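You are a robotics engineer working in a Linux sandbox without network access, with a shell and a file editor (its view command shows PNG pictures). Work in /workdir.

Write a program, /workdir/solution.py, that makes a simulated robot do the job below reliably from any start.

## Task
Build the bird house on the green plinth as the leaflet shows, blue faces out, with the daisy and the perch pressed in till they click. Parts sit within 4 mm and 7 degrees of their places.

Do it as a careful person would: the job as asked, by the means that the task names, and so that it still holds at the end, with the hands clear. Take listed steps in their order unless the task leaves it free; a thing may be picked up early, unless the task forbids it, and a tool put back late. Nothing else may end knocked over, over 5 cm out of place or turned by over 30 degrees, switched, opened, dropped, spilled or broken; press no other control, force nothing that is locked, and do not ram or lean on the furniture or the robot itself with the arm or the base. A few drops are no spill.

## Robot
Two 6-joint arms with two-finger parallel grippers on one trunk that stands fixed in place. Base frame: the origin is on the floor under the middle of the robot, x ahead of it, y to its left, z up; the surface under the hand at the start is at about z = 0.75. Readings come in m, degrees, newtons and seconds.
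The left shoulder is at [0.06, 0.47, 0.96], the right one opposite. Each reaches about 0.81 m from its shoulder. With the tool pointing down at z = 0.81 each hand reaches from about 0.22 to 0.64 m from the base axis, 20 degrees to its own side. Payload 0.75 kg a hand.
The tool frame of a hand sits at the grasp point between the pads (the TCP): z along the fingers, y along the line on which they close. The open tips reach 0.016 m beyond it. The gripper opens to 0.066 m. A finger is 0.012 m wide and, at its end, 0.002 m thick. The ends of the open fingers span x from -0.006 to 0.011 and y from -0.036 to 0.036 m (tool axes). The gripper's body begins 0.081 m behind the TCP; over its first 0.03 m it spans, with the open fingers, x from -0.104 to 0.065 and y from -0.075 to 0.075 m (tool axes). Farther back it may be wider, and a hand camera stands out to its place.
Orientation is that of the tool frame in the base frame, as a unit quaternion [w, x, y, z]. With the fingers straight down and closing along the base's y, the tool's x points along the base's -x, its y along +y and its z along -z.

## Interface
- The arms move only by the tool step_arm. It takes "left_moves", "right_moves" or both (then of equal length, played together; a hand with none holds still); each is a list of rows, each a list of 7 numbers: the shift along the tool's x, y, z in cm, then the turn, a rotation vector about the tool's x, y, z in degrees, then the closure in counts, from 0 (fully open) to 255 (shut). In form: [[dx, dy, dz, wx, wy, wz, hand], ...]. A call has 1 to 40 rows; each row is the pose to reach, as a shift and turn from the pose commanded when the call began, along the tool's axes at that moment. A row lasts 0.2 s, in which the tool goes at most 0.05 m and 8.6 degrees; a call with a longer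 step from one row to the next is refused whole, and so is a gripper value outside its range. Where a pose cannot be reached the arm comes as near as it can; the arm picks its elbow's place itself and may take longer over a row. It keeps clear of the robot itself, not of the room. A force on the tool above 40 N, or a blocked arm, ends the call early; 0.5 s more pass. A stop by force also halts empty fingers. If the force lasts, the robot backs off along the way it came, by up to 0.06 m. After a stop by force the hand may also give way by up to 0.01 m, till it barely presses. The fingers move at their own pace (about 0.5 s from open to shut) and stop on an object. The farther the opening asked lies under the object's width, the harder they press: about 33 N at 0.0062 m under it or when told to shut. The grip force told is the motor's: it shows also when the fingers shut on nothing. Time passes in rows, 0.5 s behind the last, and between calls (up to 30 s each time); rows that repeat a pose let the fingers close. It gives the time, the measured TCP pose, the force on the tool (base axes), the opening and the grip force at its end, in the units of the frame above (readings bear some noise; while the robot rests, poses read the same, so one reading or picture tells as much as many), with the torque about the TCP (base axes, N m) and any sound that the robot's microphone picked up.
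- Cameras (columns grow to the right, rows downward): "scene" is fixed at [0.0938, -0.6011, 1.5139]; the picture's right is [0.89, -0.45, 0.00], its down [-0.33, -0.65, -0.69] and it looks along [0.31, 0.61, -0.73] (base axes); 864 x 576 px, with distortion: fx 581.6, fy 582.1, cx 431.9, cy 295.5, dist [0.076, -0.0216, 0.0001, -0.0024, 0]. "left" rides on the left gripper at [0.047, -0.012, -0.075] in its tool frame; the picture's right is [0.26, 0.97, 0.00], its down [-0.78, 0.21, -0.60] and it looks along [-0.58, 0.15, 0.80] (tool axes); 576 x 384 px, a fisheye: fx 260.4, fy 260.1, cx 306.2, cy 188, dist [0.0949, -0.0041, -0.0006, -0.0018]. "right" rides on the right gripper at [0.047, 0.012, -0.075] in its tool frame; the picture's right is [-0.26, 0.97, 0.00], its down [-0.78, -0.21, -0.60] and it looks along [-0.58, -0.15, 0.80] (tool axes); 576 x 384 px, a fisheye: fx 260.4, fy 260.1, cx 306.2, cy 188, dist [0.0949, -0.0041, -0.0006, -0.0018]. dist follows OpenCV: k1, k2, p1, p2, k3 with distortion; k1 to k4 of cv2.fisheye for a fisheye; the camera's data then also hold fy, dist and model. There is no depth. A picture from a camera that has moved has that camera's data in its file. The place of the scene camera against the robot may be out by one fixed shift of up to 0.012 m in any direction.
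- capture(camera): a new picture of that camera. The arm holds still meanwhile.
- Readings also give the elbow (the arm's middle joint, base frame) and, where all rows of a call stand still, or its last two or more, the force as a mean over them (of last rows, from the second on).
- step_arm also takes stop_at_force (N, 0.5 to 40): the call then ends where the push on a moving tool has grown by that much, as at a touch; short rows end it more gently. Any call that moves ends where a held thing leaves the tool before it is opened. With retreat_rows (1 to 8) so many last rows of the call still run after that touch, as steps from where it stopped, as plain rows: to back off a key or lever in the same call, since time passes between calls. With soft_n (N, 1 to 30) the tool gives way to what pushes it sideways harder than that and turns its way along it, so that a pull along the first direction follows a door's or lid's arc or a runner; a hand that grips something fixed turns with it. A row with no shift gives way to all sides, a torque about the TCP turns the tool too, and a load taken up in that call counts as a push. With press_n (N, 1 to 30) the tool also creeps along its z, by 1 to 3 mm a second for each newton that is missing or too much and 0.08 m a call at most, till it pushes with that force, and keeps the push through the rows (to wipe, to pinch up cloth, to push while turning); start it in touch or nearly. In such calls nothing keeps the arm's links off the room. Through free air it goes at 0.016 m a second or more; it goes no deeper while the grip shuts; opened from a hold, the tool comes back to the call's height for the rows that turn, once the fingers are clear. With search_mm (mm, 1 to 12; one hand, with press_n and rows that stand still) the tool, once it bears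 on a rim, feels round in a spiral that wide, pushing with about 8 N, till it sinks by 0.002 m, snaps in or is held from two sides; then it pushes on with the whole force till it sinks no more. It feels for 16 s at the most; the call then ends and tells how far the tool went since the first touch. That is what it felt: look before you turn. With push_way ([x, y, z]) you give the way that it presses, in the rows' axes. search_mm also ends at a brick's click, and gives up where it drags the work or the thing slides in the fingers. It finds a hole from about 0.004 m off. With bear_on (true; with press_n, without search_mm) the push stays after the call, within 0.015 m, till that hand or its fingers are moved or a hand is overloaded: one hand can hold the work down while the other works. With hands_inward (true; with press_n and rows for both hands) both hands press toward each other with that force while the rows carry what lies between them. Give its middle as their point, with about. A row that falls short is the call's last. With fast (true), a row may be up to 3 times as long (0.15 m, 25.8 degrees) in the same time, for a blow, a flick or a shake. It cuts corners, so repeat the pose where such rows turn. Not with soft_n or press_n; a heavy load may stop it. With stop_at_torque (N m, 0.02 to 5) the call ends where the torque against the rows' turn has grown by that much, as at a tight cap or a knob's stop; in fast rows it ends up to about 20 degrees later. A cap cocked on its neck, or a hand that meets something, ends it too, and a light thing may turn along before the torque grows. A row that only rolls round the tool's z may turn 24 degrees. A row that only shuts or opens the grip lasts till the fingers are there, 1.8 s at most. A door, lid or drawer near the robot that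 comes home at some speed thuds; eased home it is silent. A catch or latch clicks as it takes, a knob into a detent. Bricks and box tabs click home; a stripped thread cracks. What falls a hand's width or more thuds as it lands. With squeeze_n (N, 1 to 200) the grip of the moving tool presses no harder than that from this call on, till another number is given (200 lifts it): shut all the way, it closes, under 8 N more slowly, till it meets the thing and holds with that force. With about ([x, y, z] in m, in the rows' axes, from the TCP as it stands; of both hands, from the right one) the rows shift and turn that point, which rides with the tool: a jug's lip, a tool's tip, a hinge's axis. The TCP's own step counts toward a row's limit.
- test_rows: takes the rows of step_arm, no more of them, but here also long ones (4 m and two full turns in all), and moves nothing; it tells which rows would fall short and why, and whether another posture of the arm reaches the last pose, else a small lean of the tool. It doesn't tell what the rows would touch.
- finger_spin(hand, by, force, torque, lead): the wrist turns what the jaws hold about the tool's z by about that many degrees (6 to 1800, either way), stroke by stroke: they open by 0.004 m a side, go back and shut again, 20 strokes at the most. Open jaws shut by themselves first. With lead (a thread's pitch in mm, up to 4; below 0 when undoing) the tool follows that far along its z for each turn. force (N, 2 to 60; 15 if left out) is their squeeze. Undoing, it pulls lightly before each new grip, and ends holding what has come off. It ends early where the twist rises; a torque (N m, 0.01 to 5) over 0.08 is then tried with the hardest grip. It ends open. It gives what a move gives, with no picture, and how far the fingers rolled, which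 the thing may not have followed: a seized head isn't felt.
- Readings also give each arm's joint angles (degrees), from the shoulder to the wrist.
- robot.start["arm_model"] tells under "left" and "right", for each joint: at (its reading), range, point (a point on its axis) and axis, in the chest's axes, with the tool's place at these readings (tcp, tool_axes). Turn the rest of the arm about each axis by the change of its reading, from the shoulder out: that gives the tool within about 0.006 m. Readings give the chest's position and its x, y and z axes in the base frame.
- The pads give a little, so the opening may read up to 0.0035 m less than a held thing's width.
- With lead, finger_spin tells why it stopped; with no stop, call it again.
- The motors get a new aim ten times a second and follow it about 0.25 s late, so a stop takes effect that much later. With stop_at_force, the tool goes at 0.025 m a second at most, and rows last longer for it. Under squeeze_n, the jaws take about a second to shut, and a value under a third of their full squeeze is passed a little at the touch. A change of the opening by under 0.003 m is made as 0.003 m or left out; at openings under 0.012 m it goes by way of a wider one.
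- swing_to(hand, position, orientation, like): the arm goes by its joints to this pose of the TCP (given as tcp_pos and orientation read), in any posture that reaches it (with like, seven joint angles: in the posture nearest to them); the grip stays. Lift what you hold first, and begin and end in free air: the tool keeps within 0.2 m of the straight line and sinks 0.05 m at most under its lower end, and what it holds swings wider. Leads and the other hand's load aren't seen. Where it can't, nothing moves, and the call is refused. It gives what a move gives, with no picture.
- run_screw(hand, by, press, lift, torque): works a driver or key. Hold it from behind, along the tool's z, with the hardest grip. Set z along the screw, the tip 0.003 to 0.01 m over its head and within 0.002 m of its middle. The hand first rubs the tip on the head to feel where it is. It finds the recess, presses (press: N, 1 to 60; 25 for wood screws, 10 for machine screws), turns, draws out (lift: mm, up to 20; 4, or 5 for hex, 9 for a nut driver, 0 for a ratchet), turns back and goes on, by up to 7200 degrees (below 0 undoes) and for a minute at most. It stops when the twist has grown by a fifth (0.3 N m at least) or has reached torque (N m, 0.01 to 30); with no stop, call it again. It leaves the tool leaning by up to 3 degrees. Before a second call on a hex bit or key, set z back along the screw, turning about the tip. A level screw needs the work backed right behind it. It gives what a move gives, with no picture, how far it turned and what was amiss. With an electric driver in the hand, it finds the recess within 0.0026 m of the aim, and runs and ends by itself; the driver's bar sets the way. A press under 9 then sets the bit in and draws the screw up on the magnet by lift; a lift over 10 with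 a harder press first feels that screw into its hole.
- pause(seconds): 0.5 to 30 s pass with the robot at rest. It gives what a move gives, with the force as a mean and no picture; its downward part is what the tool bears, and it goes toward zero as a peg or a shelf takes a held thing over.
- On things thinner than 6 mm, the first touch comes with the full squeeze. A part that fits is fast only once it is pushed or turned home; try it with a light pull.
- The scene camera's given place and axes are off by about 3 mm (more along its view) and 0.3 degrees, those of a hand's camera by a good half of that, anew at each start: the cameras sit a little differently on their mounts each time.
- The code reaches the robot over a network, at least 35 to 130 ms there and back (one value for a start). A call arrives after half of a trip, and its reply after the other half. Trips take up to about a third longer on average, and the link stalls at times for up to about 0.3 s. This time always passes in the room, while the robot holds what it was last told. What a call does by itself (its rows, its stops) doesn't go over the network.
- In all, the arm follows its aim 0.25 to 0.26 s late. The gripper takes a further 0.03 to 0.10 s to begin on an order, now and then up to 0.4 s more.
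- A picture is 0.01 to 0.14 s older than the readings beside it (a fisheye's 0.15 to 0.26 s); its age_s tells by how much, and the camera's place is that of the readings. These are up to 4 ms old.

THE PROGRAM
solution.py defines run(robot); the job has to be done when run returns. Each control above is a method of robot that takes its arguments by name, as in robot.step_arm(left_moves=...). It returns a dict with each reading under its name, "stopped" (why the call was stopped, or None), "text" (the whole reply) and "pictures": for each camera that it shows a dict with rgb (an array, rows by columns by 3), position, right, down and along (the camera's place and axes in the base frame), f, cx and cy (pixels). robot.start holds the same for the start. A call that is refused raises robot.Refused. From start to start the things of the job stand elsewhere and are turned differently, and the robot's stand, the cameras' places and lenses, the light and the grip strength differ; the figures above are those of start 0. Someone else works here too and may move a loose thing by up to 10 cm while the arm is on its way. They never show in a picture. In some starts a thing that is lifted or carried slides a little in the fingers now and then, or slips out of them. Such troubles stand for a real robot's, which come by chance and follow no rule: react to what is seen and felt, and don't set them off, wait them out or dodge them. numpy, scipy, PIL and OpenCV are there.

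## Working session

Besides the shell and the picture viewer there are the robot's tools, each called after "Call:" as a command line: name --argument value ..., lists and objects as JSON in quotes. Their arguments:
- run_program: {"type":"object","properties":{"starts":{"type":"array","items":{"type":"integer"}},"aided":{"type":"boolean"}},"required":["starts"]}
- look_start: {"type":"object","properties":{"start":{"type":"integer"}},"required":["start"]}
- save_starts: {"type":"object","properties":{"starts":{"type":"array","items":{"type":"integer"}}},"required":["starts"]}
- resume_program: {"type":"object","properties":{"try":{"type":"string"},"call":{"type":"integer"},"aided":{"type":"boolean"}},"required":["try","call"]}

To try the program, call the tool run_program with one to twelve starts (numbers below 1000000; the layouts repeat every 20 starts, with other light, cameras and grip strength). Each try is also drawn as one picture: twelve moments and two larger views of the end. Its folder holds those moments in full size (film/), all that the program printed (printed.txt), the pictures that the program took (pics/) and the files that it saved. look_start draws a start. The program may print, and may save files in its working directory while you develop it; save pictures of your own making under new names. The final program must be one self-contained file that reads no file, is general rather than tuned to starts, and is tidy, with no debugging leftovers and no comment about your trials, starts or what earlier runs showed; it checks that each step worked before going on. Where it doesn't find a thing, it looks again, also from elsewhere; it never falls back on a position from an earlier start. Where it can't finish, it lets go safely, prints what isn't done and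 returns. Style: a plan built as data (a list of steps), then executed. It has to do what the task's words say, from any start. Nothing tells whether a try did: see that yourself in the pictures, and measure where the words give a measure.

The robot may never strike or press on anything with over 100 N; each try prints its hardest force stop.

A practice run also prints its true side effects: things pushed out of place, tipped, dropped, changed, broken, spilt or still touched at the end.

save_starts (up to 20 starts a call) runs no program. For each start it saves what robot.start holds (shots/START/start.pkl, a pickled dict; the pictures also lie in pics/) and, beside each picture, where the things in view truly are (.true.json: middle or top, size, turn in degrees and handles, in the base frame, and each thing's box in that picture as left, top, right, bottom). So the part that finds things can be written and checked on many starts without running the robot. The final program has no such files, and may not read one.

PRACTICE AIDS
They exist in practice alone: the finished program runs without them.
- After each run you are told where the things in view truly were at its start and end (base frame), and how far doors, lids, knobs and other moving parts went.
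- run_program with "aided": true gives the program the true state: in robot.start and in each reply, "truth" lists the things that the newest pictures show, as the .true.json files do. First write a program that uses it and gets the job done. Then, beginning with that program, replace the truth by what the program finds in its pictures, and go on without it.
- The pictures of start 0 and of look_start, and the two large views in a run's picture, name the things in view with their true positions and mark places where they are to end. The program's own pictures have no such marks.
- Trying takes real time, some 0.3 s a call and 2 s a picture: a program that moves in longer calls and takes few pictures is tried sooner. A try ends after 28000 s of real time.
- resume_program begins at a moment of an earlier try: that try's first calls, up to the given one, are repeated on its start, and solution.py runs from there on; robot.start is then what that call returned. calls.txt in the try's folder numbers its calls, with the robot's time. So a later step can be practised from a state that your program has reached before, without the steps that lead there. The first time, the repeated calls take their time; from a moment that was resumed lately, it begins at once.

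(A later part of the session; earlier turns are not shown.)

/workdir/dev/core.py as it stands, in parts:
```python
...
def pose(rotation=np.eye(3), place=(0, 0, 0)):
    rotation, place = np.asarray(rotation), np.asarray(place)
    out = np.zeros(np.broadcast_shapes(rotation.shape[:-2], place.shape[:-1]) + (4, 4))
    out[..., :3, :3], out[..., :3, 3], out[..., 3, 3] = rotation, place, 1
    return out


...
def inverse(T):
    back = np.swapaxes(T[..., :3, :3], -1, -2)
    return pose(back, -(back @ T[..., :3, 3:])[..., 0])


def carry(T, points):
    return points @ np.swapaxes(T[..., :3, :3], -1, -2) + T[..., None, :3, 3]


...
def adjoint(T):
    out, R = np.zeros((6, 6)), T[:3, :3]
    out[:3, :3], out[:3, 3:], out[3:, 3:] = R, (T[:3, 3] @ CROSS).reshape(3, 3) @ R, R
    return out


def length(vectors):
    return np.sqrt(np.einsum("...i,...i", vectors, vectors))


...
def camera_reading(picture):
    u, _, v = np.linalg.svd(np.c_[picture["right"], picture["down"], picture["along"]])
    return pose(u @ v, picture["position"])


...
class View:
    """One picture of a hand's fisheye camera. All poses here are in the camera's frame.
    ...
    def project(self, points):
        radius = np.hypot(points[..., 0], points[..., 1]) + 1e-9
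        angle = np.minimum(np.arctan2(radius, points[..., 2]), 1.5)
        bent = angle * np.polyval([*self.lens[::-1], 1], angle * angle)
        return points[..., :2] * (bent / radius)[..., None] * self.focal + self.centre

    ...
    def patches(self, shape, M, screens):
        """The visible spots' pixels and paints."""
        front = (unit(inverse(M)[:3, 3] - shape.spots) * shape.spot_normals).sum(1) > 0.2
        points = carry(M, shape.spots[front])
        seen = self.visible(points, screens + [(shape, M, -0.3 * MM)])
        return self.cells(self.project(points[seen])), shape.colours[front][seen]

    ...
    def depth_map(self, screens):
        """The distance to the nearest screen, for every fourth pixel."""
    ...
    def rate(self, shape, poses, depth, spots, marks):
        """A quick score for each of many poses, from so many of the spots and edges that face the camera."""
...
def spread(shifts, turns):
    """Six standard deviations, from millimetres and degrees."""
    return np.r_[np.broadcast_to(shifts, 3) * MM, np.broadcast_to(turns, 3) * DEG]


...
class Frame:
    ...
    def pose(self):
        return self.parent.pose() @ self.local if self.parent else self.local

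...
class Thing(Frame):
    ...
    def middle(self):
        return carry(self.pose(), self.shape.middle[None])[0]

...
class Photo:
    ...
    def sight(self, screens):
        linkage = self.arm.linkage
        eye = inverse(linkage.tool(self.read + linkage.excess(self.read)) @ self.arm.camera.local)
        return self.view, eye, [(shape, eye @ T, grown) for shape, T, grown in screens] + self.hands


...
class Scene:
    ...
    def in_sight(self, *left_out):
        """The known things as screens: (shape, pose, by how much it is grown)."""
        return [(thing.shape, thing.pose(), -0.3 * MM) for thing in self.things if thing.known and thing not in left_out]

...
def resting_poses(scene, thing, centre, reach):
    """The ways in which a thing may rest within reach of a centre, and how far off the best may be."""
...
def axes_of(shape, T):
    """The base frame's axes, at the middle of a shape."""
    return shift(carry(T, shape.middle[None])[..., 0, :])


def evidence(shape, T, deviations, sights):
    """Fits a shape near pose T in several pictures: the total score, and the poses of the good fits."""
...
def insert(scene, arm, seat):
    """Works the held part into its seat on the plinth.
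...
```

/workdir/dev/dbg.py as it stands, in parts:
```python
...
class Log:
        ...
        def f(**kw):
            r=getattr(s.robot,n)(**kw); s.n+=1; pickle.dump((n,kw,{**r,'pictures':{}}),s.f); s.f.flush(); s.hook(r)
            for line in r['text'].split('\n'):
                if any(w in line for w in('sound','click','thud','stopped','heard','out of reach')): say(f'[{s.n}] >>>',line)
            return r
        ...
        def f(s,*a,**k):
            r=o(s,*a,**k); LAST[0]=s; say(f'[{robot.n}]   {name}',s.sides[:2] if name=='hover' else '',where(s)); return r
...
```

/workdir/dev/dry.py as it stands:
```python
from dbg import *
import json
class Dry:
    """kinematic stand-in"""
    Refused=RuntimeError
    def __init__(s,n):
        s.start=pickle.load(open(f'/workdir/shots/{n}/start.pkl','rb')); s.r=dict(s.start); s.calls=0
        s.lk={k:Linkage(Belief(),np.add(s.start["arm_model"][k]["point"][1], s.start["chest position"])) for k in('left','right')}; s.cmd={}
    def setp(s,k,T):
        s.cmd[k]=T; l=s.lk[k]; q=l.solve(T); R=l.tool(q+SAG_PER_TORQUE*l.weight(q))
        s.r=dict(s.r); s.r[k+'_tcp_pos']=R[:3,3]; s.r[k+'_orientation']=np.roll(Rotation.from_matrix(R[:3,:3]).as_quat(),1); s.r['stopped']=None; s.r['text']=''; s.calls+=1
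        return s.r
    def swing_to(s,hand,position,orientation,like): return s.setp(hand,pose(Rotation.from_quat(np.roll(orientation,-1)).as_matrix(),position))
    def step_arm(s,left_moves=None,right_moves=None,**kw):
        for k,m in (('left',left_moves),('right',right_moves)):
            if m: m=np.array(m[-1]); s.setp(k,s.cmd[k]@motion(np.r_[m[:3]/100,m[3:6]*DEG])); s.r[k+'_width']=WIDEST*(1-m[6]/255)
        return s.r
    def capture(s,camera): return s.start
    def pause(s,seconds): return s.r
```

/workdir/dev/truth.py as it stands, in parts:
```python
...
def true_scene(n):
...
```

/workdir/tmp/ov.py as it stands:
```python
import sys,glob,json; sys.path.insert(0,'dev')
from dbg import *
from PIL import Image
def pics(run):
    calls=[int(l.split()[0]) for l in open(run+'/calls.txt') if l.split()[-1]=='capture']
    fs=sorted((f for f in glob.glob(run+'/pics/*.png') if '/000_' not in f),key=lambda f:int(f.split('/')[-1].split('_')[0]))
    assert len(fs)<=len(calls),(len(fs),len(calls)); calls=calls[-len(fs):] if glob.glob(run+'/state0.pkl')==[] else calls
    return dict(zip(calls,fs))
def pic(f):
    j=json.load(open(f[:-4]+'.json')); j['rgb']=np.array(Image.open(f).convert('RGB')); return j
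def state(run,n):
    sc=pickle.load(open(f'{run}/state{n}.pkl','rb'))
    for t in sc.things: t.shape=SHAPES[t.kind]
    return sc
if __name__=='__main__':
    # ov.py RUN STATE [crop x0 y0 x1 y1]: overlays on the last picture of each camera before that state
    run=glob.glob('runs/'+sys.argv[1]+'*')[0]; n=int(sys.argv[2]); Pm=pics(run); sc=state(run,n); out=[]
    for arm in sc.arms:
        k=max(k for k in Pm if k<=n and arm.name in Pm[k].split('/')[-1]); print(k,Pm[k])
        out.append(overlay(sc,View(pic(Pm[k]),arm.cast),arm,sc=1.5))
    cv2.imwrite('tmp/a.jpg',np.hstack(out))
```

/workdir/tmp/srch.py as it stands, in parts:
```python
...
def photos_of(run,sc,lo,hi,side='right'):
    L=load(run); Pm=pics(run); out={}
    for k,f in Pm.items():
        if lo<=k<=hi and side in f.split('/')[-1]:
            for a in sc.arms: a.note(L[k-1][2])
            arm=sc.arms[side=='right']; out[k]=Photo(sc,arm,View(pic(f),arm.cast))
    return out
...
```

View /workdir/tmp/a.jpg

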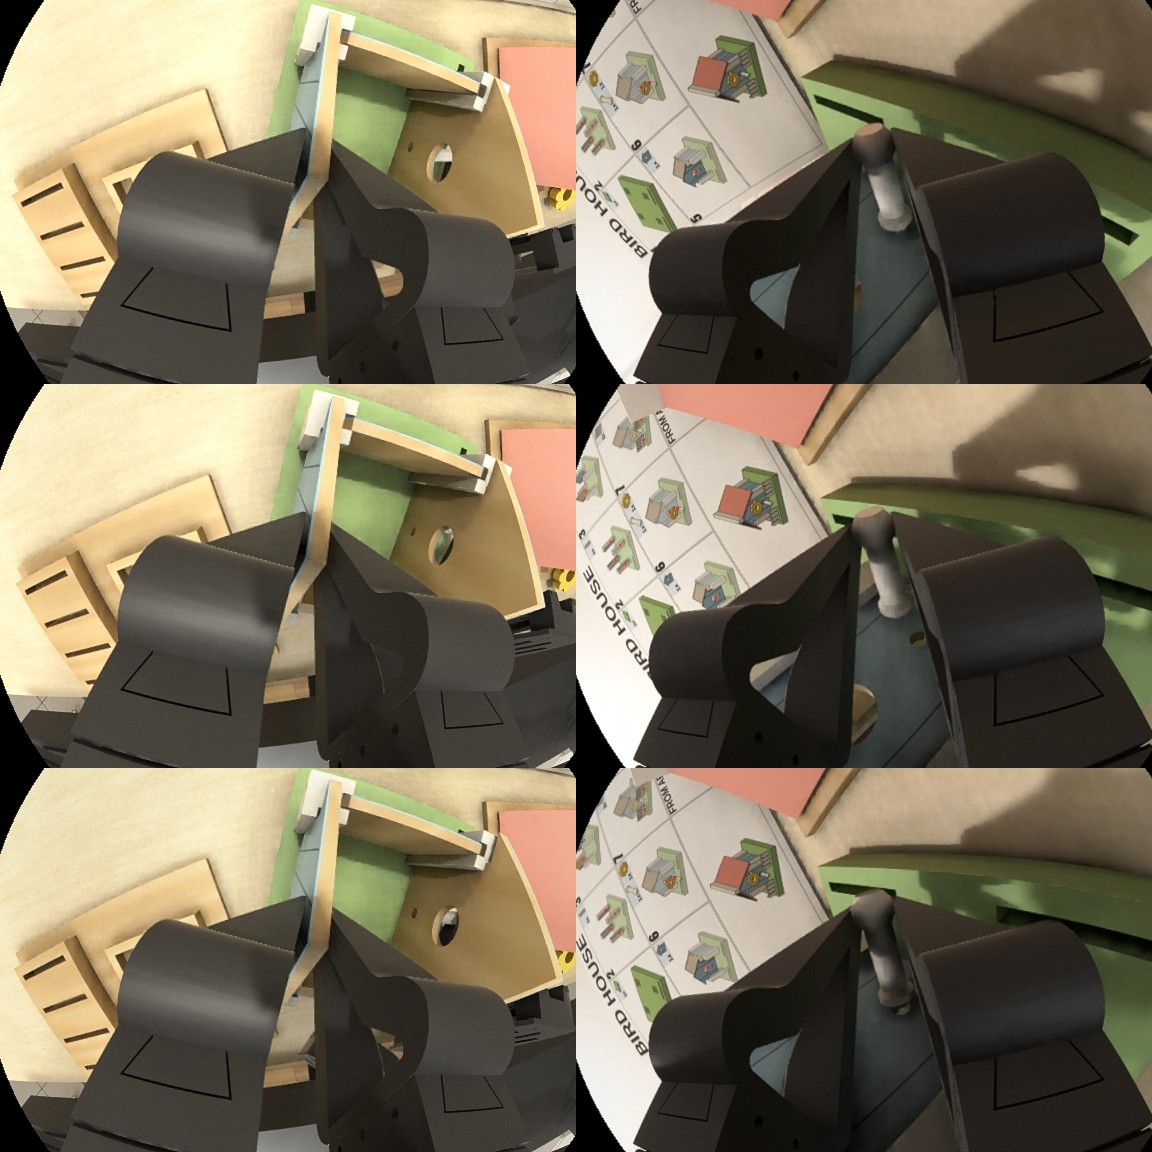

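```bash
cd /workdir; cat src/76*
```

```text
# ------------------------------------------------------------------------------------ choosing grips

STANDOFFS = np.array([0.045, 0.06, 0.075, 0.09])
BRUSH = -2 * MM
# Costs: of passing a part to the other hand, and of trying again by a grip that has failed.
HAND_OVER, SETBACK = 3.0, 4.0
SNAPPING = ("perch", "daisy")
TIP = np.array([4, 0, 11]) * MM
NOTCH = turn(Z, 22.5 * DEG)[:3, 0]
HALVES = QUARTERS[::2]
SYMMETRIES = {"fence": HALVES, "roof": HALVES, "daisy": turn(Z, np.arange(8) * 45 * DEG), "perch": turn(Z, np.arange(24) * 15 * DEG)}


@dataclass
class Grip:
    """A hand's pose in a part's frame and the part's width there, or a stack of such.

    With the opening the fingers clear the part, and backed by the standoff they are free of it.
    """
    pose: np.ndarray
    width: np.ndarray
    opening: np.ndarray
    standoff: np.ndarray
    cost: np.ndarray

    def __getitem__(self, index):
        return Grip(*(field[index] for field in vars(self).values()))

    def backed(self, way):
        return self.pose @ shift(np.multiply.outer(way, -Z))

    def alike(self, kind):
        """The grips that a part's symmetry makes of this one, along a last axis."""
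        poses = SYMMETRIES.get(kind, SAME[None]) @ self.pose[..., None, :, :]
        return Grip(poses, *(np.multiply.outer(v, np.ones(poses.shape[-3])) for v in list(vars(self).values())[1:]))


def pinches(width, closing, approach, points, leans, cost=0.0, pad=PAD, slack=14):
    """The fields of the grips that put the pads on points (mm), leaning about the line on which they close."""
    found = []
    for point, lean, y in product(points, leans, (closing, -closing)):
        z = turn(closing, lean * DEG)[:3, :3] @ approach
        T = pose(np.c_[np.cross(y, z), y, z], np.array(point) * MM) @ shift(-pad)
        found.append((T, width * MM, min((width + slack) * MM, WIDEST), STANDOFFS[0], cost))
    return found


def workable(kind, found):
    """The grips in which only the pads come near the part: a row for each, with those that are alike."""
    grips, part = Grip(*map(np.array, zip(*found))), [(SHAPES[kind], SAME)]

    def finger_gaps(way):
        across = np.outer(grips.opening / 2, Y)
        return clearance([(finger, grips.backed(way) @ shift(side * across)) for finger, side in zip(FINGERS, (1, -1))], part)

    grips.standoff = STANDOFFS[sum(finger_gaps(way) < 12 * MM for way in STANDOFFS[:-1])]
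    palms = [(draw_palm(side), grips.pose) for side in (1, -1)]
    return grips[(finger_gaps(0) > 1.5 * MM) & (clearance(palms, part) > 6 * MM)].alike(kind)


def panel_grips(top, sides):
    found = pinches(6, Y, -Z, top, range(-75, 76, 15))
    for side in (1, -1):
        found += pinches(6, Y, -side * X, [(side * x, 0, z) for x, z in sides], range(-40, 41, 20), 0.5)
    return found


GABLE_GRIPS = panel_grips([(0, 0, 132), (22, 0, 112), (-22, 0, 112)], [(28, 40), (28, 70)])
GRIPS = {kind: workable(kind, found) for kind, found in {
    "post": [grip for axis in (X, Y) for z, cost in ((50, 0), (75, 0.1), (100, 0.6))
             for grip in pinches(22, axis, -Z, [(0, 0, z)], range(-105, 106, 15), cost)],
    "wall": panel_grips([(0, 0, 80), (18, 0, 82), (-18, 0, 82)], [(28, 35), (28, 60)]),
    "plain gable": GABLE_GRIPS,
    "drilled gable": GABLE_GRIPS,
    "fence": pinches(6, Y, -Z, [(x, 0, 46) for x in (-24, -8, 8, 24)], range(-70, 71, 10), slack=10)[::2]
             + pinches(60, X, -Z, [(0, 0, 44)], range(-90, 91, 10), 1.5)[::2],
    "daisy": pinches(49, NOTCH, -Z, [(0, 0, 14.5)], range(-60, 61, 10), 0, TIP, 12)[::2]
             + pinches(49, NOTCH, Z, [(0, 0, 7.5)], (-20, 0, 20), 0, TIP, 12)[::2],
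    "perch": pinches(11.2, X, -Z, [(0, 0, 18), (0, 0, 27)], range(-120, -39, 10), 0, TIP, 8)
             + pinches(16, X, -Z, [(0, 0, 42)], range(-120, 1, 15), 1.5, TIP, 7)
             + pinches(49, Z, -Y, [(0, 0, 24.5)], [0], 1.5, TIP, 8),
    "roof": [grip for y, cost in ((0, 0), (18, 0.6), (36, 2))
             for grip in pinches(14, X, -Z, [(0, y, 92)], range(-75, 76, 15), cost, TIP)],
}.items()}


def rising(T, *heights):
    """A part's poses as it moves along its own z."""
    return T @ shift(np.outer(heights, Z))


def lifting(part):
    return shift(np.outer([0.002, 0.03], Z)) @ part.pose()


def holding_costs(fixtures, arm, grips, track):
    """What it costs to take or leave a part at the first pose of a track, and to move it along the track."""
    flat = grips[grips.width > 0]
    coming = [track[0] @ flat.backed(way) for way in (flat.standoff, flat.standoff / 2)]
    joints = arm.linkage.solve(np.array([*coming, *(T @ flat.pose for T in track)]))
    steps = np.nan_to_num(np.abs(np.diff(joints, axis=0)), nan=np.pi).max((0, 2))
    costs = np.where(steps < 50 * DEG, strain(joints).max(0) + 2 * steps, np.inf)
    gaps = np.full(len(costs), FAR)
    for stage in np.roll(joints, -2, 0):
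        able = np.nonzero(np.isfinite(costs) & (gaps > BRUSH))[0]
        gaps[able] = np.minimum(gaps[able], Passage(arm, fixtures, flat.opening[able]).gaps(stage[able]))
    tightness = 4 * np.exp(-gaps.clip(BRUSH) / 0.004) + 2 * np.exp(-gaps.clip(BRUSH) / 0.0012)
    return np.where(gaps > BRUSH, costs + tightness, np.inf).reshape(grips.width.shape)


def taking_costs(giver, given, taker, grips, needs):
    """What it costs to take a part out of a hand by each grip, added to the needs of its row."""
    held = [giver.linkage.hand_pieces(given.backed(way), given.opening) for way in (0, 0.02)]
    gaps = np.where(needs[:, None] < needs.min() + 4, FAR, 0 * grips.width)
    for share, pieces in ((0, held[0]), (0.4, held[0]), (1, held[0]), (0, held[1])):
        able = gaps > 4 * MM
        hands = taker.linkage.hand_pieces(grips[able].backed(share * grips.standoff[able]), grips.opening[able])
        gaps[able] = np.minimum(gaps[able], clearance(hands, pieces, 4 * MM))
    return HAND_OVER + needs[:, None] + np.where(gaps > 4 * MM, 6 * np.exp(-gaps.clip(0) / 0.008), np.inf)


def meeting(scene, part, arms, grips):
    """The cost and pose of a part in the air where two arms can have it by their grips."""
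    dice, count = scene.dice, 6000
    places = dice.uniform([0.32, -0.15, 0.9], [0.48, 0.15, 1.15], (count, 3))
    poses = pose(Rotation.random(count, dice).as_matrix(), places) @ shift(-part.shape.middle)
    joints = np.array([[arm.linkage.solve(poses @ grip.backed(way)) for way in (0, grip.standoff)] for arm, grip in zip(arms, grips)])
    steps = np.nan_to_num(np.abs(joints[:, 0] - joints[:, 1]), nan=np.pi).max((0, 2))
    costs = strain(joints).max(1).sum(0) + np.where(steps < 30 * DEG, 2 * steps, np.inf)
    costs += 4 * (places[:, 2] - 1) + 8 * part.shape.size * (1 - poses[:, 2, 2])
    best, fixtures = np.argsort(costs)[:min(40, np.isfinite(costs).sum())], scene.fixtures(part)
    for arm, grip, stages in zip(arms, grips, joints):
        for stage in stages:
            best = best[Passage(arm, fixtures, grip.opening, (part.shape, inverse(grip.pose))).gaps(stage[best]) > 0.022]
    return (costs[best[0]], poses[best[0]]) if len(best) else (np.inf, None)


@dataclass
class Way:
    """How a part gets to its seat: one arm holds it so, and may have to pass it to the other."""
    cost: float
    part: Thing = None
    arm: Arm = None
    grip: Grip = None
    next_grip: Grip = None
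    meeting: np.ndarray = None
    symmetry: np.ndarray = None


def cheaper(*ways):
    return min(ways, key=lambda way: way.cost)


def pushing_cost(arm, part, track):
    """An arm presses a part in well only along its reach."""
    reach = unit((track[0, :3, 3] - arm.linkage.shoulder) * [1, 1, 0])
    return 12 * (part.kind in SNAPPING) * (1 + reach @ track[0, :3, 2]) ** 2


def seating_costs(scene, arm, part, track):
    grips = GRIPS[part.kind]
    return (holding_costs(scene.fixtures(part), arm, grips, track) + grips.cost).min(1) + pushing_cost(arm, part, track)


def passing(scene, offers, needs, best):
    """The best of a given way and those that go on from offers by a hand-over. Needs are each arm's costs by rows of grips."""
    for offer in sorted(offers, key=lambda offer: offer.cost + needs[scene.other(offer.arm)].min())[:40]:
        grips, taker = GRIPS[offer.part.kind], scene.other(offer.arm)
        if offer.cost + HAND_OVER + needs[taker].min() >= best.cost - 1.5:
            break
        costs = offer.cost + taking_costs(offer.arm, offer.grip, taker, grips, needs[taker])
        for index in np.c_[np.unravel_index(np.argsort(costs, None)[:8], costs.shape)]:
            cost, grip = costs[tuple(index)], grips[tuple(index)]
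            if cost < best.cost - 1:
                awkward, T = meeting(scene, offer.part, (offer.arm, taker), (offer.grip, grip))
                best = cheaper(best, replace(offer, cost=cost + awkward / 2, next_grip=grip, meeting=T))
    return best


def with_hand_overs(scene, offers, needs, best):
    """The best of a given way, those with one hand-over, and those where the other hand gives the part back."""
    best = passing(scene, offers, needs, best)
    if offers and best.cost > cheaper(*offers).cost + 3 * HAND_OVER + 3:
        grips, arm = GRIPS[offers[0].part.kind], cheaper(*offers).arm
        helper = scene.other(arm)
        back = [taking_costs(helper, grips[row, 0], arm, grips, needs[arm]).min() for row in range(len(grips.width))]
        best = passing(scene, offers, {arm: needs[arm] + np.inf, helper: back + grips.cost[:, 0] / 2 + 1}, best)
    return best


def way_from_hand(scene, arm, track):
    """The best way for a held part to get to the seat where a track begins."""
    part = arm.load
    offer = Way(0, part, arm, replace(arm.grip, pose=inverse(part.local)))
    alike = offer.grip.alike(part.kind)
    costs = holding_costs(scene.fixtures(part), arm, alike, track)
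    direct = replace(offer, cost=costs.min() + arm.grip.cost + pushing_cost(arm, part, track),
                     symmetry=alike.pose[costs.argmin()] @ part.local)
    if direct.cost < 3 * HAND_OVER:
        return direct
    return with_hand_overs(scene, [offer], {hand: seating_costs(scene, hand, part, track) for hand in scene.arms}, direct)


def way_from_table(scene, parts, track):
    """The best way for one of several like parts to get to the seat where a track begins."""
    grips, best, offers = GRIPS[parts[0].kind], Way(np.inf), []
    needs = {arm: seating_costs(scene, arm, parts[0], track) for arm in scene.arms}
    for part, arm in product(parts, scene.arms):
        costs = holding_costs(scene.fixtures(part), arm, grips, lifting(part))
        for index in zip(*np.nonzero(np.isfinite(costs))):
            best = cheaper(best, Way(costs[index] + needs[arm][index[0]], part, arm, grips[index]))
            offers.append(Way(costs[index] + grips.cost[index] / 2, part, arm, grips[index]))
    return with_hand_overs(scene, offers, needs, best)
```

```bash
cd /workdir; for r in runs/04[26]*; do echo $r $(awk '/step 11/{p=1} /step 12/{p=0} p' $r/out.txt | grep 'way_from' | sed 's/.*s) //; s/  */ /g; s/\[ /[/g; s/@[^w]*w/ w/g' | tr '\n' '|'); done | cut -c1-200; cat tmp/srch.py; cat > tmp/v.py <<'E'
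import sys; sys.path.insert(0,'tmp')
from ov import *
# v.py RUN lo hi x y z : crops around a point in all hand pictures in a call range
run=glob.glob('runs/'+sys.argv[1]+'*')[0]; Pm=pics(run); lo,hi=map(int,sys.argv[2:4]); p=np.array(list(map(float,sys.argv[4:7]))); out=[]
for k in sorted(Pm):
    if lo<=k<=hi:
        j=pic(Pm[k]); v=View(j,np.zeros(2)); q=carry(inverse(camera_reading(j)),p[None]); u=v.project(q)[0].astype(int)
        if q[0,2]>0 and 0<u[0]<576 and 0<u[1]<384:
            im=cv2.copyMakeBorder(j['rgb'][...,::-1],60,60,60,60,0)[u[1]:u[1]+120,u[0]:u[0]+120]; im=cv2.resize(im,None,fx=1.6,fy=1.6,interpolation=cv2.INTER_CUBIC)
            cv2.putText(im,f'{k} {length(q[0]):.2f}',(2,12),0,.45,(0,0,255)); out.append(im)
while len(out)%6: out.append(0*out[0])
cv2.imwrite('tmp/a.jpg',np.vstack([np.hstack(out[i:i+6]) for i in range(0,len(out),6)]),[1,92])
E
python3 tmp/v.py 046_start59 30 136 .268 -.293 .767
```

```text
runs/042_start26 4.0 right 20deg w49 > None|3.1 right 20deg w49 > None|
runs/042_start28 4.3 right 20deg w49 > None|3.7 right 20deg w49 > None|
runs/042_start30 4.2 right 50deg w49 > None|3.3 right 50deg w49 > None|
runs/042_start31 4.5 right 20deg w49 > None|3.8 right 20deg w49 > None|
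runs/042_start32 5.9 right 20deg w49 > None|4.7 right 20deg w49 > None|
runs/042_start33
runs/046_start53 5.4 right 20deg w49 > None|4.7 right 20deg w49 > None|
runs/046_start54 8.6 right 20deg w49 > None|5.5 right 20deg w49 > None|
runs/046_start55
runs/046_start56 4.8 right 20deg w49 > None|4.8 right 20deg w49 > None|
runs/046_start58 5.1 right 30deg w49 > None|3.3 right 30deg w49 > None|
runs/046_start59 6.2 right 20deg w49 > None|5.5 right 20deg w49 > None|
import sys; sys.path.insert(0,'tmp')
from ov import *
import time
def photos_of(run,sc,lo,hi,side='right'):
    L=load(run); Pm=pics(run); out={}
    for k,f in Pm.items():
        if lo<=k<=hi and side in f.split('/')[-1]:
            for a in sc.arms: a.note(L[k-1][2])
            arm=sc.arms[side=='right']; out[k]=Photo(sc,arm,View(pic(f),arm.cast))
    return out
if __name__=='__main__':
    run=glob.glob('runs/'+sys.argv[1]+'*')[0]; sc=state(run,int(sys.argv[2])); t=sc.all('perch')[0]; t.known=False
    b=sc.all('right board')[0]
    for w in sys.argv[3:]:
        lo,hi=map(int,w.split('-')); ph=photos_of(run,sc,lo,hi); t0=time.time()
        r=search(sc,t,list(ph.values()),b.middle()-0.06*Y,0.22)
        print(list(ph),f'{time.time()-t0:.0f}s',[(round(float(s),1),len(f),(carry(f[0],t.shape.middle[None])[0]*1e3).round().tolist()) for s,f in r[:4]])
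```

View /workdir/tmp/a.jpg

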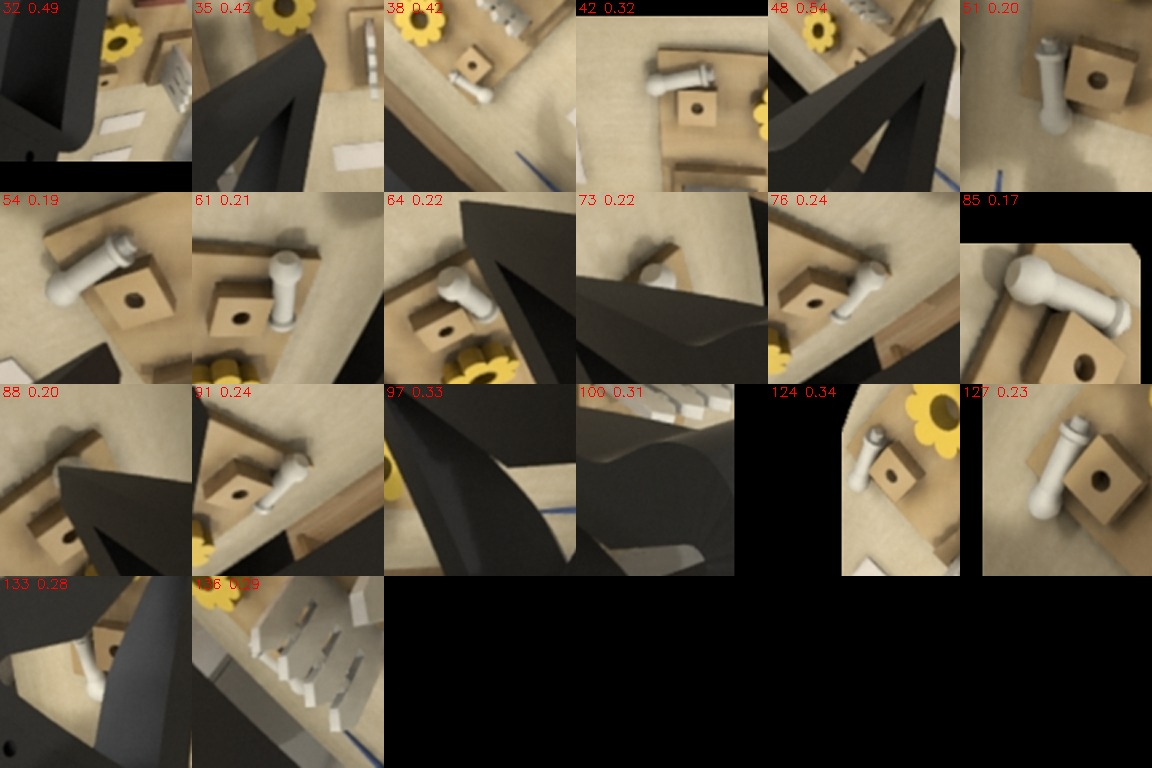

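```bash
cd /workdir; sed -n '/^def shortlist/,$p' src/30*; grep -n "def patches" -A48 src/30*; grep -n "PAINTS" -B1 -A4 src/30* | head -40
```

```text
def shortlist(shape, poses, sights, count, gap, scatter=None):
    """The best few of many poses, a gap apart from one another. A sight is (view, base in camera, screens).

    Scatter takes poses and gives others near them, by which the best ones are bettered.
    """
    depths = [view.depth_map(screens) for view, _, screens in sights]

    def scores(poses, *effort):
        return np.concatenate([sum(view.rate(shape, eye @ chunk, depth, *effort) for (view, eye, _), depth in zip(sights, depths))
                               for chunk in np.array_split(poses, len(poses) // 2000 + 1)])

    while len(poses) > 2500:
        marks = min(60, 800000 // len(poses))
        ranking = np.argsort(-scores(poses, max(6, marks // 2), marks * (marks >= 8)))
        poses = poses[ranking[:min(70000, len(poses) // 5)]]
    poses = poses[np.argsort(-scores(poses, 40, 80))]
    corners = carry(poses, shape.middle + 0.6 * shape.size * np.r_[np.eye(3), -np.eye(3)])
    chosen = []
    while len(poses) and len(chosen) < count:
        chosen.append(poses[0])
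        other = length(corners - corners[0]).max(1) > gap
        poses, corners = poses[other], corners[other]
    chosen = np.array(chosen)
    for _ in range(2 if scatter else 0):
        near = np.concatenate([chosen[:, None], scatter(np.repeat(chosen, 60, 0)).reshape(-1, 60, 4, 4)], 1)
        chosen = near[np.arange(len(near)), scores(near.reshape(-1, 4, 4), 24, 60).reshape(len(near), -1).argmax(1)]
    return chosen
102:    def patches(self, shape, M, screens):
103-        """The visible spots' pixels and paints."""
104-        front = (unit(inverse(M)[:3, 3] - shape.spots) * shape.spot_normals).sum(1) > 0.2
105-        points = carry(M, shape.spots[front])
106-        seen = self.visible(points, screens + [(shape, M, -0.3 * MM)])
107-        return self.cells(self.project(points[seen])), shape.colours[front][seen]
108-
109-    def offsets(self, pixels, normals, stripe, reach):
110-        """How far along its normal each point lies from the likeliest edge, and that edge's weight."""
111-        steps = np.arange(-np.ceil(reach) - 2, np.ceil(reach) + 2.1, 0.5)
112-        profile = 0
113-        for side in (-1.3, 0, 1.3):
114-            grid = (pixels + side * normals[:, ::-1] * [1, -1])[:, None] + steps[:, None] * normals[:, None]
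115-            profile = profile + cv2.remap(self.tones, np.float32(grid), None, cv2.INTER_LINEAR,
116-                                          borderMode=cv2.BORDER_REPLICATE) / 3
117-        slope = length(profile[:, 5:-1] + profile[:, 4:-2] - profile[:, 2:-4] - profile[:, 1:-5]) / 2
118-        groove = profile[:, :-6, 0] + profile[:, 6:, 0] - 2 * profile[:, 3:-3, 0]
119-        strength = np.where(stripe[:, None], groove, slope)
120-        before, here, after, steps = strength[:, :-2], strength[:, 1:-1], strength[:, 2:], steps[4:-4]
121-        peaks = (here > before) & (here >= after) & (here > 5)
122-        liking = peaks * np.minimum(here, 25) * np.exp(-(steps / reach) ** 2)
123-        best = np.arange(len(pixels)), liking.argmax(1)
124-        bend = np.minimum(before[best] - 2 * here[best] + after[best], -1e-6)
125-        offset = steps[best[1]] + 0.25 * (before[best] - after[best]) / bend
126-        return offset * peaks[best], np.minimum(here[best] / 20, 1) * peaks[best]
127-
128-    def fit(self, shape, M, expected, covariance, screens, reaches, gap=4):
129-        """Moves a shape from pose M onto the picture's edges, weighing what was expected of it."""
130-        prior = np.linalg.inv(covariance)
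131-        for reach in reaches:
132-            points, edges = self.outline(shape, M, screens, gap)
133-            if len(points) < 8:
134-                return Match(M, 0 * prior, np.zeros(6), len(points), 0, 0, 0)
135-            pixels = self.project(carry(M, points))
136-            moves = np.stack([self.project(carry(M, points + 1e-5 * e)) - pixels for e in (X, Y, Z)], -1) / 1e-5
137-            along = unit((moves @ (shape.end - shape.start)[edges, :, None])[..., 0])
138-            normals = along[:, ::-1] * [1, -1]
139-            across = (normals[:, None] @ moves)[:, 0]
140-            rows = np.c_[across, np.cross(points, across) * [1, 1, not shape.round]]
141-            offset, weight = self.offsets(pixels, normals, shape.kind[edges] == STRIPE, reach)
142-            shared = 0.15 ** 2 + (0.08 * MM * length(across)) ** 2
143-            alike = len(edges) / 2 if shape.size < 0.04 else np.bincount(edges)[edges]
144-            weight = weight / (0.35 ** 2 + alike * shared)
145-            astray, step = twist(inverse(expected) @ M), np.zeros(6)
146-            for tolerance in reach * np.array([0.8, 0.4, 0.25, 0.25]):
147-                trust = weight / (1 + ((offset - rows @ step) / tolerance) ** 2) ** 2
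148-                information, gradient = rows.T @ (rows * trust[:, None]), rows.T @ (trust * offset)
149-                step = np.linalg.solve(information + prior, gradient - prior @ astray)
150-            M = M @ motion(step)
3-# Each paint's mean and spread of (log red/green, log blue/green), under neutral light.
4:PAINTS = {GREEN: (-0.10, -0.43, 0.08, 0.16), BLUE: (-0.09, 0.0, 0.08, 0.10), RED: (0.50, -0.20, 0.14, 0.10),
5-          YELLOW: (0.20, -1.05, 0.10, 0.32), WHITE: (0.08, -0.13, 0.07, 0.10), WOOD: (0.22, -0.35, 0.08, 0.12)}
6-TABLE_HUE = (0.10, -0.21)
7-TONES = np.float32([[0.33, 0.33, 0.33], [0.9, -0.9, 0], [0.45, 0.45, -0.9]])
8-IMAGE_CIRCLE = 298
--
50-        self.paints = np.array([np.exp(-0.5 * (((self.hues - cast - p[:2]) / p[2:]) ** 2).sum(-1) / 2.5)
51:                                for p in map(np.float32, PAINTS.values())], np.float32) * (self.rgb.max(-1) > 55)
52-        self.paints = np.r_[self.paints, [np.clip(1.6 - self.rgb.max(-1) / 150, 0, 1)]]
53-        self.slopes = None
54-
55-    def project(self, points):
```

```bash
cd /workdir; sed -n '10,54p;150,215p' src/30*; cat > tmp/s2.py <<'E'
import sys; sys.path.insert(0,'tmp')
from srch import *
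run='runs/046_start59'; sc=state(run,136); t=sc.all('perch')[0]; t.known=False
good=state(run,273); T=good.all('perch')[0].pose(); print((good.all('perch')[0].middle()*1e3).round(1),T[:3,2])
b=sc.all('right board')[0]
for lo,hi in ((30,48),(51,54),(61,76)):
    ph=photos_of(run,sc,lo,hi); sights=[p.sight(sc.in_sight(t)) for p in ph.values()]
    poses,dev=resting_poses(sc,t,b.middle()-0.06*Y,0.22)
    d=length(carry(poses,np.array([[0,0,0],[0,0,.049]]))-carry(T,np.array([[0,0,0],[0,0,.049]]))).max(1); i=np.argsort(d)[:3]
    depths=[v.depth_map(s) for v,_,s in sights]
    def sco(P_,*e): return np.concatenate([sum(v.rate(t.shape,eye@c,dp,*e) for (v,eye,_),dp in zip(sights,depths)) for c in np.array_split(P_,len(P_)//2000+1)])
    print(list(ph),len(poses),(d[i]*1e3).round(1),'evid',evidence(t.shape,T,dev,sights)[0])
    marks=min(60,800000//len(poses)); s=sco(poses,max(6,marks//2),marks*(marks>=8)); print('  rank1',[(s>s[k]).sum() for k in i])
    top=np.r_[i,np.argsort(-s)[:8000]]; s=sco(poses[top],40,80); print('  full',s[:3],sco(T[None],40,80),'best',np.sort(s)[::-1][[0,30,300,2000]])
E
python3 tmp/s2.py
```

```text
def camera_reading(picture):
    u, _, v = np.linalg.svd(np.c_[picture["right"], picture["down"], picture["along"]])
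    return pose(u @ v, picture["position"])


@dataclass
class Match:
    """A shape fitted to a picture: its pose before the camera, and how well the picture bears it out."""
    pose: np.ndarray
    information: np.ndarray
    gradient: np.ndarray
    edges: int
    edge_share: float
    colour_share: float
    score: float

    @property
    def good(self):
        plain = self.edges > 35 and self.edge_share > 0.72
        return plain or (self.edges >= 15 and self.edge_share > 0.5 and self.colour_share > np.clip(1.05 - self.edge_share, 0.2, 0.4))


class View:
    """One picture of a hand's fisheye camera. All poses here are in the camera's frame.

    The cast is the light's hue. If it is not known, the picture is taken to be mostly table top.
    """

    def __init__(self, picture, cast=None):
        self.picture, self.rgb = picture, picture["rgb"].astype(np.float32)
        self.size = np.array(self.rgb.shape[1::-1])
        self.focal = np.array([picture["f"], picture["fy"]])
        self.centre = np.array([picture["cx"], picture["cy"]])
        self.lens = np.array(picture["dist"], float)
        self.tones = self.rgb @ TONES.T
        logs = np.log(cv2.GaussianBlur(self.rgb, (0, 0), 1) + 4)
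        self.hues = logs[..., [0, 2]] - logs[..., [1]]
        lit = (self.rgb.min(-1) > 80) & (self.rgb.max(-1) < 253)
        self.cast = cast = np.median(self.hues[lit], axis=0) - TABLE_HUE if cast is None else cast
        self.paints = np.array([np.exp(-0.5 * (((self.hues - cast - p[:2]) / p[2:]) ** 2).sum(-1) / 2.5)
                                for p in map(np.float32, PAINTS.values())], np.float32) * (self.rgb.max(-1) > 55)
        self.paints = np.r_[self.paints, [np.clip(1.6 - self.rgb.max(-1) / 150, 0, 1)]]
        self.slopes = None

            M = M @ motion(step)
        hits = (weight > 0) * np.exp(-((offset - rows @ step) / 1.1) ** 4)
        share = np.average(hits, weights=np.bincount(edges)[edges] ** -0.5)
        cells, colours = self.patches(shape, M, screens)
        colour = self.paints[(colours, *cells)].mean() if len(colours) >= 3 else 0.5
        astray = twist(inverse(expected) @ M)
        score = (share + 0.6 * colour - 0.75) * np.sqrt(len(hits)) - 0.03 * astray @ prior @ astray
        return Match(M, information, gradient - information @ step, len(hits), share, colour, score)

    def depth_map(self, screens):
        """The distance to the nearest screen, for every fourth pixel."""
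        grid = np.stack(np.meshgrid(*(np.arange(2, n, 4.0) for n in self.size)), -1)
        rays = self.rays(grid).reshape(-1, 3)
        depth = np.where(self.shows(grid).ravel(), np.inf, 0)
        for shape, M, grown in screens:
            local, middle = inverse(M), carry(M, shape.middle[None])[0]
            near = length(rays * np.maximum(rays @ middle, 0)[:, None] - middle) < shape.radius + grown
            met = shape.depth(local[:3, 3], rays[near] @ local[:3, :3].T, grown)
            depth[near] = np.minimum(depth[near], met)
        return depth.reshape(grid.shape[:2])

    def edge_maps(self):
        """For eight directions, how plainly an edge runs across that direction near each pixel."""
        if self.slopes is None:
            smooth = cv2.GaussianBlur(self.tones, (0, 0), 1)
            dx, dy = cv2.Sobel(smooth, -1, 1, 0) / 4, cv2.Sobel(smooth, -1, 0, 1) / 4
            slopes = np.array([length(dx * c + dy * s) for c, s in np.float32(circle(0, 0, 1, 16)[:8])])
            top = slopes.max(0) + 1e-3
            self.slopes = np.array([cv2.GaussianBlur((s / top) ** 6 * np.minimum(top / 15, 1), (0, 0), 1.5)
                                    for s in slopes])
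            self.slopes -= 0.5 * self.slopes.mean(0)
        return self.slopes

    def rate(self, shape, poses, depth, spots, marks):
        """A quick score for each of many poses, from so many of the spots and edges that face the camera."""
        eyes = inverse(poses)[:, :3, 3]

        def facing(points, normals):
            return eyes @ normals.T > (points * normals).sum(1)

        def drawn(weights, count):
            total = np.cumsum(weights + 1e-9).reshape(weights.shape)
            aims = total[:, -1:] - (weights + 1e-9).sum(1, keepdims=True) * (np.arange(count) + 0.5) / count
            return np.searchsorted(total.ravel(), aims) % weights.shape[1]

        def look_up(points):
            points = carry(poses, points).astype(np.float32)
            pixels = self.project(points)
            v, u = self.cells(pixels)
            return pixels, (v, u), self.shows(pixels) & (length(points) < depth[v // 4, u // 4] + 4 * MM)

        some = np.random.default_rng(0).permutation(len(shape.spots))[:4 * spots]
        pick = some[drawn(facing(shape.spots[some], shape.spot_normals[some]), spots)]
        _, cells, seen = look_up(shape.spots[pick])
        score = np.where(seen, self.paints[(shape.colours[pick], *cells)], 0.4).mean(1)
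        if not marks:
            return score
        spans = shape.end - shape.start
        one, two = facing(shape.start, shape.normal_1), facing(shape.start, shape.normal_2)
        pick = drawn(((one != two) + 0.5 * (one & two & (shape.kind == SHARP))) * np.sqrt(length(spans)), marks)
        points = shape.start[pick] + spans[pick] * (np.arange(marks)[:, None] * 0.618 % 0.8 + 0.1)
        pixels, cells, seen = look_up(points)
        along = look_up(points + 3e-4 * unit(spans)[pick])[0] - pixels
        direction = np.rint(np.arctan2(along[..., 0], -along[..., 1]) * 8 / np.pi).astype(int) % 8
        return 0.6 * score + 1.5 * np.where(seen, self.edge_maps()[(direction, *cells)], 0.1).mean(1)

[ 267.3 -294.5  767.3] [ 0.22 -0.98  0.  ]
[32, 35, 38, 42, 45, 48] 145680 [3.4 4.3 4.8] evid 6.147717020390884
  rank1 [np.int64(36902), np.int64(54857), np.int64(41593)]
  full [3.52 3.42 3.19] [3.61] best [5.01 4.75 4.14 3.6 ]
[51, 54] 145680 [3.4 4.3 4.8] evid 8.11234388444962
  rank1 [np.int64(30), np.int64(15512), np.int64(360)]
  full [1.66 1.68 1.82] [2.08] best [1.96 1.42 1.27 1.11]
[61, 64, 67, 70, 73, 76] 145680 [3.4 4.3 4.8] evid 13.618368354348942
  rank1 [np.int64(23529), np.int64(37331), np.int64(27345)]
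  full [3.59 3.77 3.6 ] [4.36] best [4.38 4.12 3.78 3.29]
```

```bash
cd /workdir; cat dev/truth.py | head -40; python3 - <<'E'
import sys; sys.path.insert(0,'dev')
from truth import *
for n in range(20):
    sc=true_scene(n); b=sc.all('right board')[0]; f=lambda k:(carry(inverse(b.pose()),sc.all(k)[0].middle()[None])[0]*1e3).round().astype(int).tolist()
    print(n,f('perch'),f('daisy'),end=' | ' if n%2==0 else '\n')
E
```

```text
from dbg import *
import json
from dry import Dry
def things_of(n):
    T={}
    for cam in ('scene','left','right'):
        for t in json.load(open(f'/workdir/shots/{n}/pics/000_{cam}.true.json'))['things']: T[(t['name'],tuple(t['centre']))]=t
    return list(T.values())
def true_scene(n):
    sc=Scene(Dry(n)); sc.unseen=[]; TT=things_of(n); s=spread(.3,.2)
    def get(name): return [t for t in TT if name in t['name']]
    def add(k,par,T): t=sc.add(k); t.put(par,T,s); return t
    def flat(t,z=.75): return P(*t['centre'][:2],z,t['yaw'])
    add('plinth',sc.table,flat(get('plinth')[0]))
    w=sorted(get('side wall'),key=lambda t:t['centre'][0])[0]
    bl=add('left board',sc.table,flat(w)@inverse(at(*PANEL_RACK[0],0)))
    br=add('right board',sc.table,flat([t for t in get('parts board') if t['centre'][1]<0][0]))
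    for xy,yaw in zip(POST_RACK,(0,90,0,-90)): add('post',bl,bl.pose()@at(*xy,13,yaw))
    for xy,k in zip(PANEL_RACK,PANELS): add(k,bl,bl.pose()@at(*xy,13))
    for xy in FENCE_RACK: add('fence',br,br.pose()@at(*xy,13))
    add('roof',sc.table,flat(get('roof')[0],.759))
    d=get('daisy')[0]; add('daisy',sc.table,flat(d,.759))
    p=get('perch')[0]
    add('perch',sc.table,P(*p['centre'],p['yaw']+180)@turn(X,p['tilt']*DEG)@shift([0,0,-.0245]))
    c=br.pose()[:3,3]
    lf=get('lealeaf') or [t for t in TT if 'leaflet' in t['name'] and 'yaw' in t and t['centre'][2]>.85]
    add('leaflet',sc.table,P(*(np.array(lf[0]['centre'][:2]) if lf else c[:2]+[.225,.045]),.75,-90)@shift([0,.004,0]))
    add('lamp',sc.table,P(c[0]+.157,c[1]-.28,.75,-90))
    for a in sc.arms:
        T=a.linkage.tool(a.holding(PARKED)); a.command=T; a.note(sc.robot.setp(a.name,T))
    return sc
0 [140, -81, 17] [52, -68, 17] | 1 [64, -40, 17] [17, -97, 17]
2 [157, 115, 8] [52, -68, 17] | 3 [121, -26, 17] [69, -39, 17]
4 [163, 105, 8] [51, -68, 17] | 5 [153, -24, 14] [53, -68, 17]
6 [-27, -111, 13] [52, -68, 17] | 7 [59, 91, 17] [52, -68, 17]
8 [120, -68, 40] [51, -69, 17] | 9 [97, -45, 17] [52, -68, 17]
10 [178, -29, 8] [157, -96, 17] | 11 [-18, -108, 14] [52, -68, 17]
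12 [134, -29, 17] [51, -68, 17] | 13 [45, 21, 17] [71, -50, 17]
14 [94, -83, 17] [0, -97, 17] | 15 [120, -66, 40] [52, -68, 17]
16 [106, -24, 17] [53, -68, 17] | 17 [108, 85, 17] [52, -68, 17]
18 [120, -65, 40] [52, -68, 17] | 19 [132, -86, 17] [52, -68, 17]
```

```bash
cd /workdir; time python3 tmp/srch.py 046_start59 136 51-54 61-64 73-76 85-88 88-91 124-127 127-133
```

```text
[51, 54] 4s [(8.6, 2, [268.0, -293.0, 769.0]), (2.6, 1, [330.0, -389.0, 756.0])]
[61, 64] 4s [(8.3, 2, [269.0, -297.0, 768.0])]
[73, 76] 3s [(4.2, 1, [265.0, -294.0, 764.0])]
[85, 88] 3s [(2.3, 1, [499.0, -229.0, 763.0]), (2.1, 1, [265.0, -294.0, 765.0])]
[88, 91] 3s [(2.1, 1, [260.0, -292.0, 766.0])]
[124, 127] 3s [(3.6, 1, [267.0, -297.0, 764.0]), (2.3, 1, [406.0, -255.0, 783.0]), (1.9, 1, [332.0, -386.0, 757.0]), (1.2, 1, [413.0, -3.0, 758.0])]
[127, 130, 133] 5s [(3.2, 1, [472.0, -373.0, 764.0]), (3.2, 1, [504.0, -349.0, 766.0]), (2.2, 1, [346.0, -388.0, 756.0]), (2.1, 1, [265.0, -299.0, 760.0])]
real	0m29.074s
user	0m40.392s
sys	0m0.798s
```

```bash
cd /workdir; cat > tmp/s2.py <<'E'
import sys; sys.path.insert(0,'tmp')
from srch import *
run='runs/046_start59'; sc=state(run,136); t=sc.all('perch')[0]; t.known=False
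good=state(run,273); T=good.all('perch')[0].pose()
ph=photos_of(run,sc,36,130); dev=resting_poses(sc,t,t.middle()*0+[.3,-.3,.75],0.02)[1]
into = adjoint(inverse(T) @ axes_of(t.shape, T)); cov = into * np.square(dev + spread(1.5, 0.4)) @ into.T
print(sc.arms[1].cast)
for k,p in ph.items():
    v,eye,s=p.sight(sc.in_sight(t)); m=v.fit(t.shape,eye@T,eye@T,cov,s,(5,3.5,2.5,2))
    if m.edges>8:
        c=v.patches(t.shape,m.pose,s)[0]; print(k,m.edges,f'{m.edge_share:.2f} {m.colour_share:.2f} {m.score:.1f}',np.median(v.hues[c],0)-v.cast,np.median(v.rgb[c],0))
E
python3 tmp/s2.py; sed -n '/perch/,+8p' src/20* | head -40
```

```text
[-0.05  0.02]
38 18 0.75 0.91 2.3 [ 0.1  -0.15] [203.  192.  169.5]
42 29 0.89 0.96 3.9 [ 0.09 -0.13] [180. 173. 157.]
51 41 0.86 0.88 4.1 [ 0.11 -0.16] [136. 128. 111.]
54 47 0.77 0.96 4.0 [ 0.09 -0.13] [168. 162. 148.]
58 24 0.77 0.69 2.1 [ 0.12 -0.17] [108.  101.5  87. ]
61 33 0.91 0.93 4.1 [ 0.09 -0.13] [173. 164. 149.]
64 29 0.92 0.94 3.9 [ 0.09 -0.13] [179.5 173.  155.5]
76 29 0.90 0.93 3.8 [ 0.09 -0.13] [182.  175.5 158.5]
85 49 0.87 0.90 4.6 [ 0.09 -0.13] [191.5 184.  167.5]
88 9 1.00 0.64 1.9 [ 0.14 -0.23] [107.5  98.5  81. ]
91 26 0.83 0.92 3.2 [ 0.09 -0.14] [186. 178. 159.]
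94 10 0.92 0.64 1.7 [ 0.13 -0.2 ] [97.5 85.5 67. ]
127 42 0.76 0.93 3.7 [ 0.09 -0.12] [182. 176. 160.]
def draw_perch():
    profile = [(0, 0), (4, 0), (4, 5), (7.5, 5), (7.5, 8), (5.6, 9.5), (5.6, 36), (8, 40), (8, 45), (5, 49), (0, 49)]
    shape = Shape(5).lathe(profile, WHITE)
    for radius, z0, z1 in ((4, 0, 5), (7.5, 5, 8.5), (5.6, 8.5, 36)):
        shape.block(circle(0, 0, radius, 8), z0, z1)
    return shape.solid(np.concatenate([level(circle(0, 0, r, 8), z) for r, z in profile[6:]]))


def draw_roof():
    "perch": draw_perch(),
    "roof": draw_roof(),
    "leaflet": draw_leaflet(),
    "lamp": draw_lamp(),
    **dict(zip(("left board", "right board"), draw_boards())),
}.items()}
```

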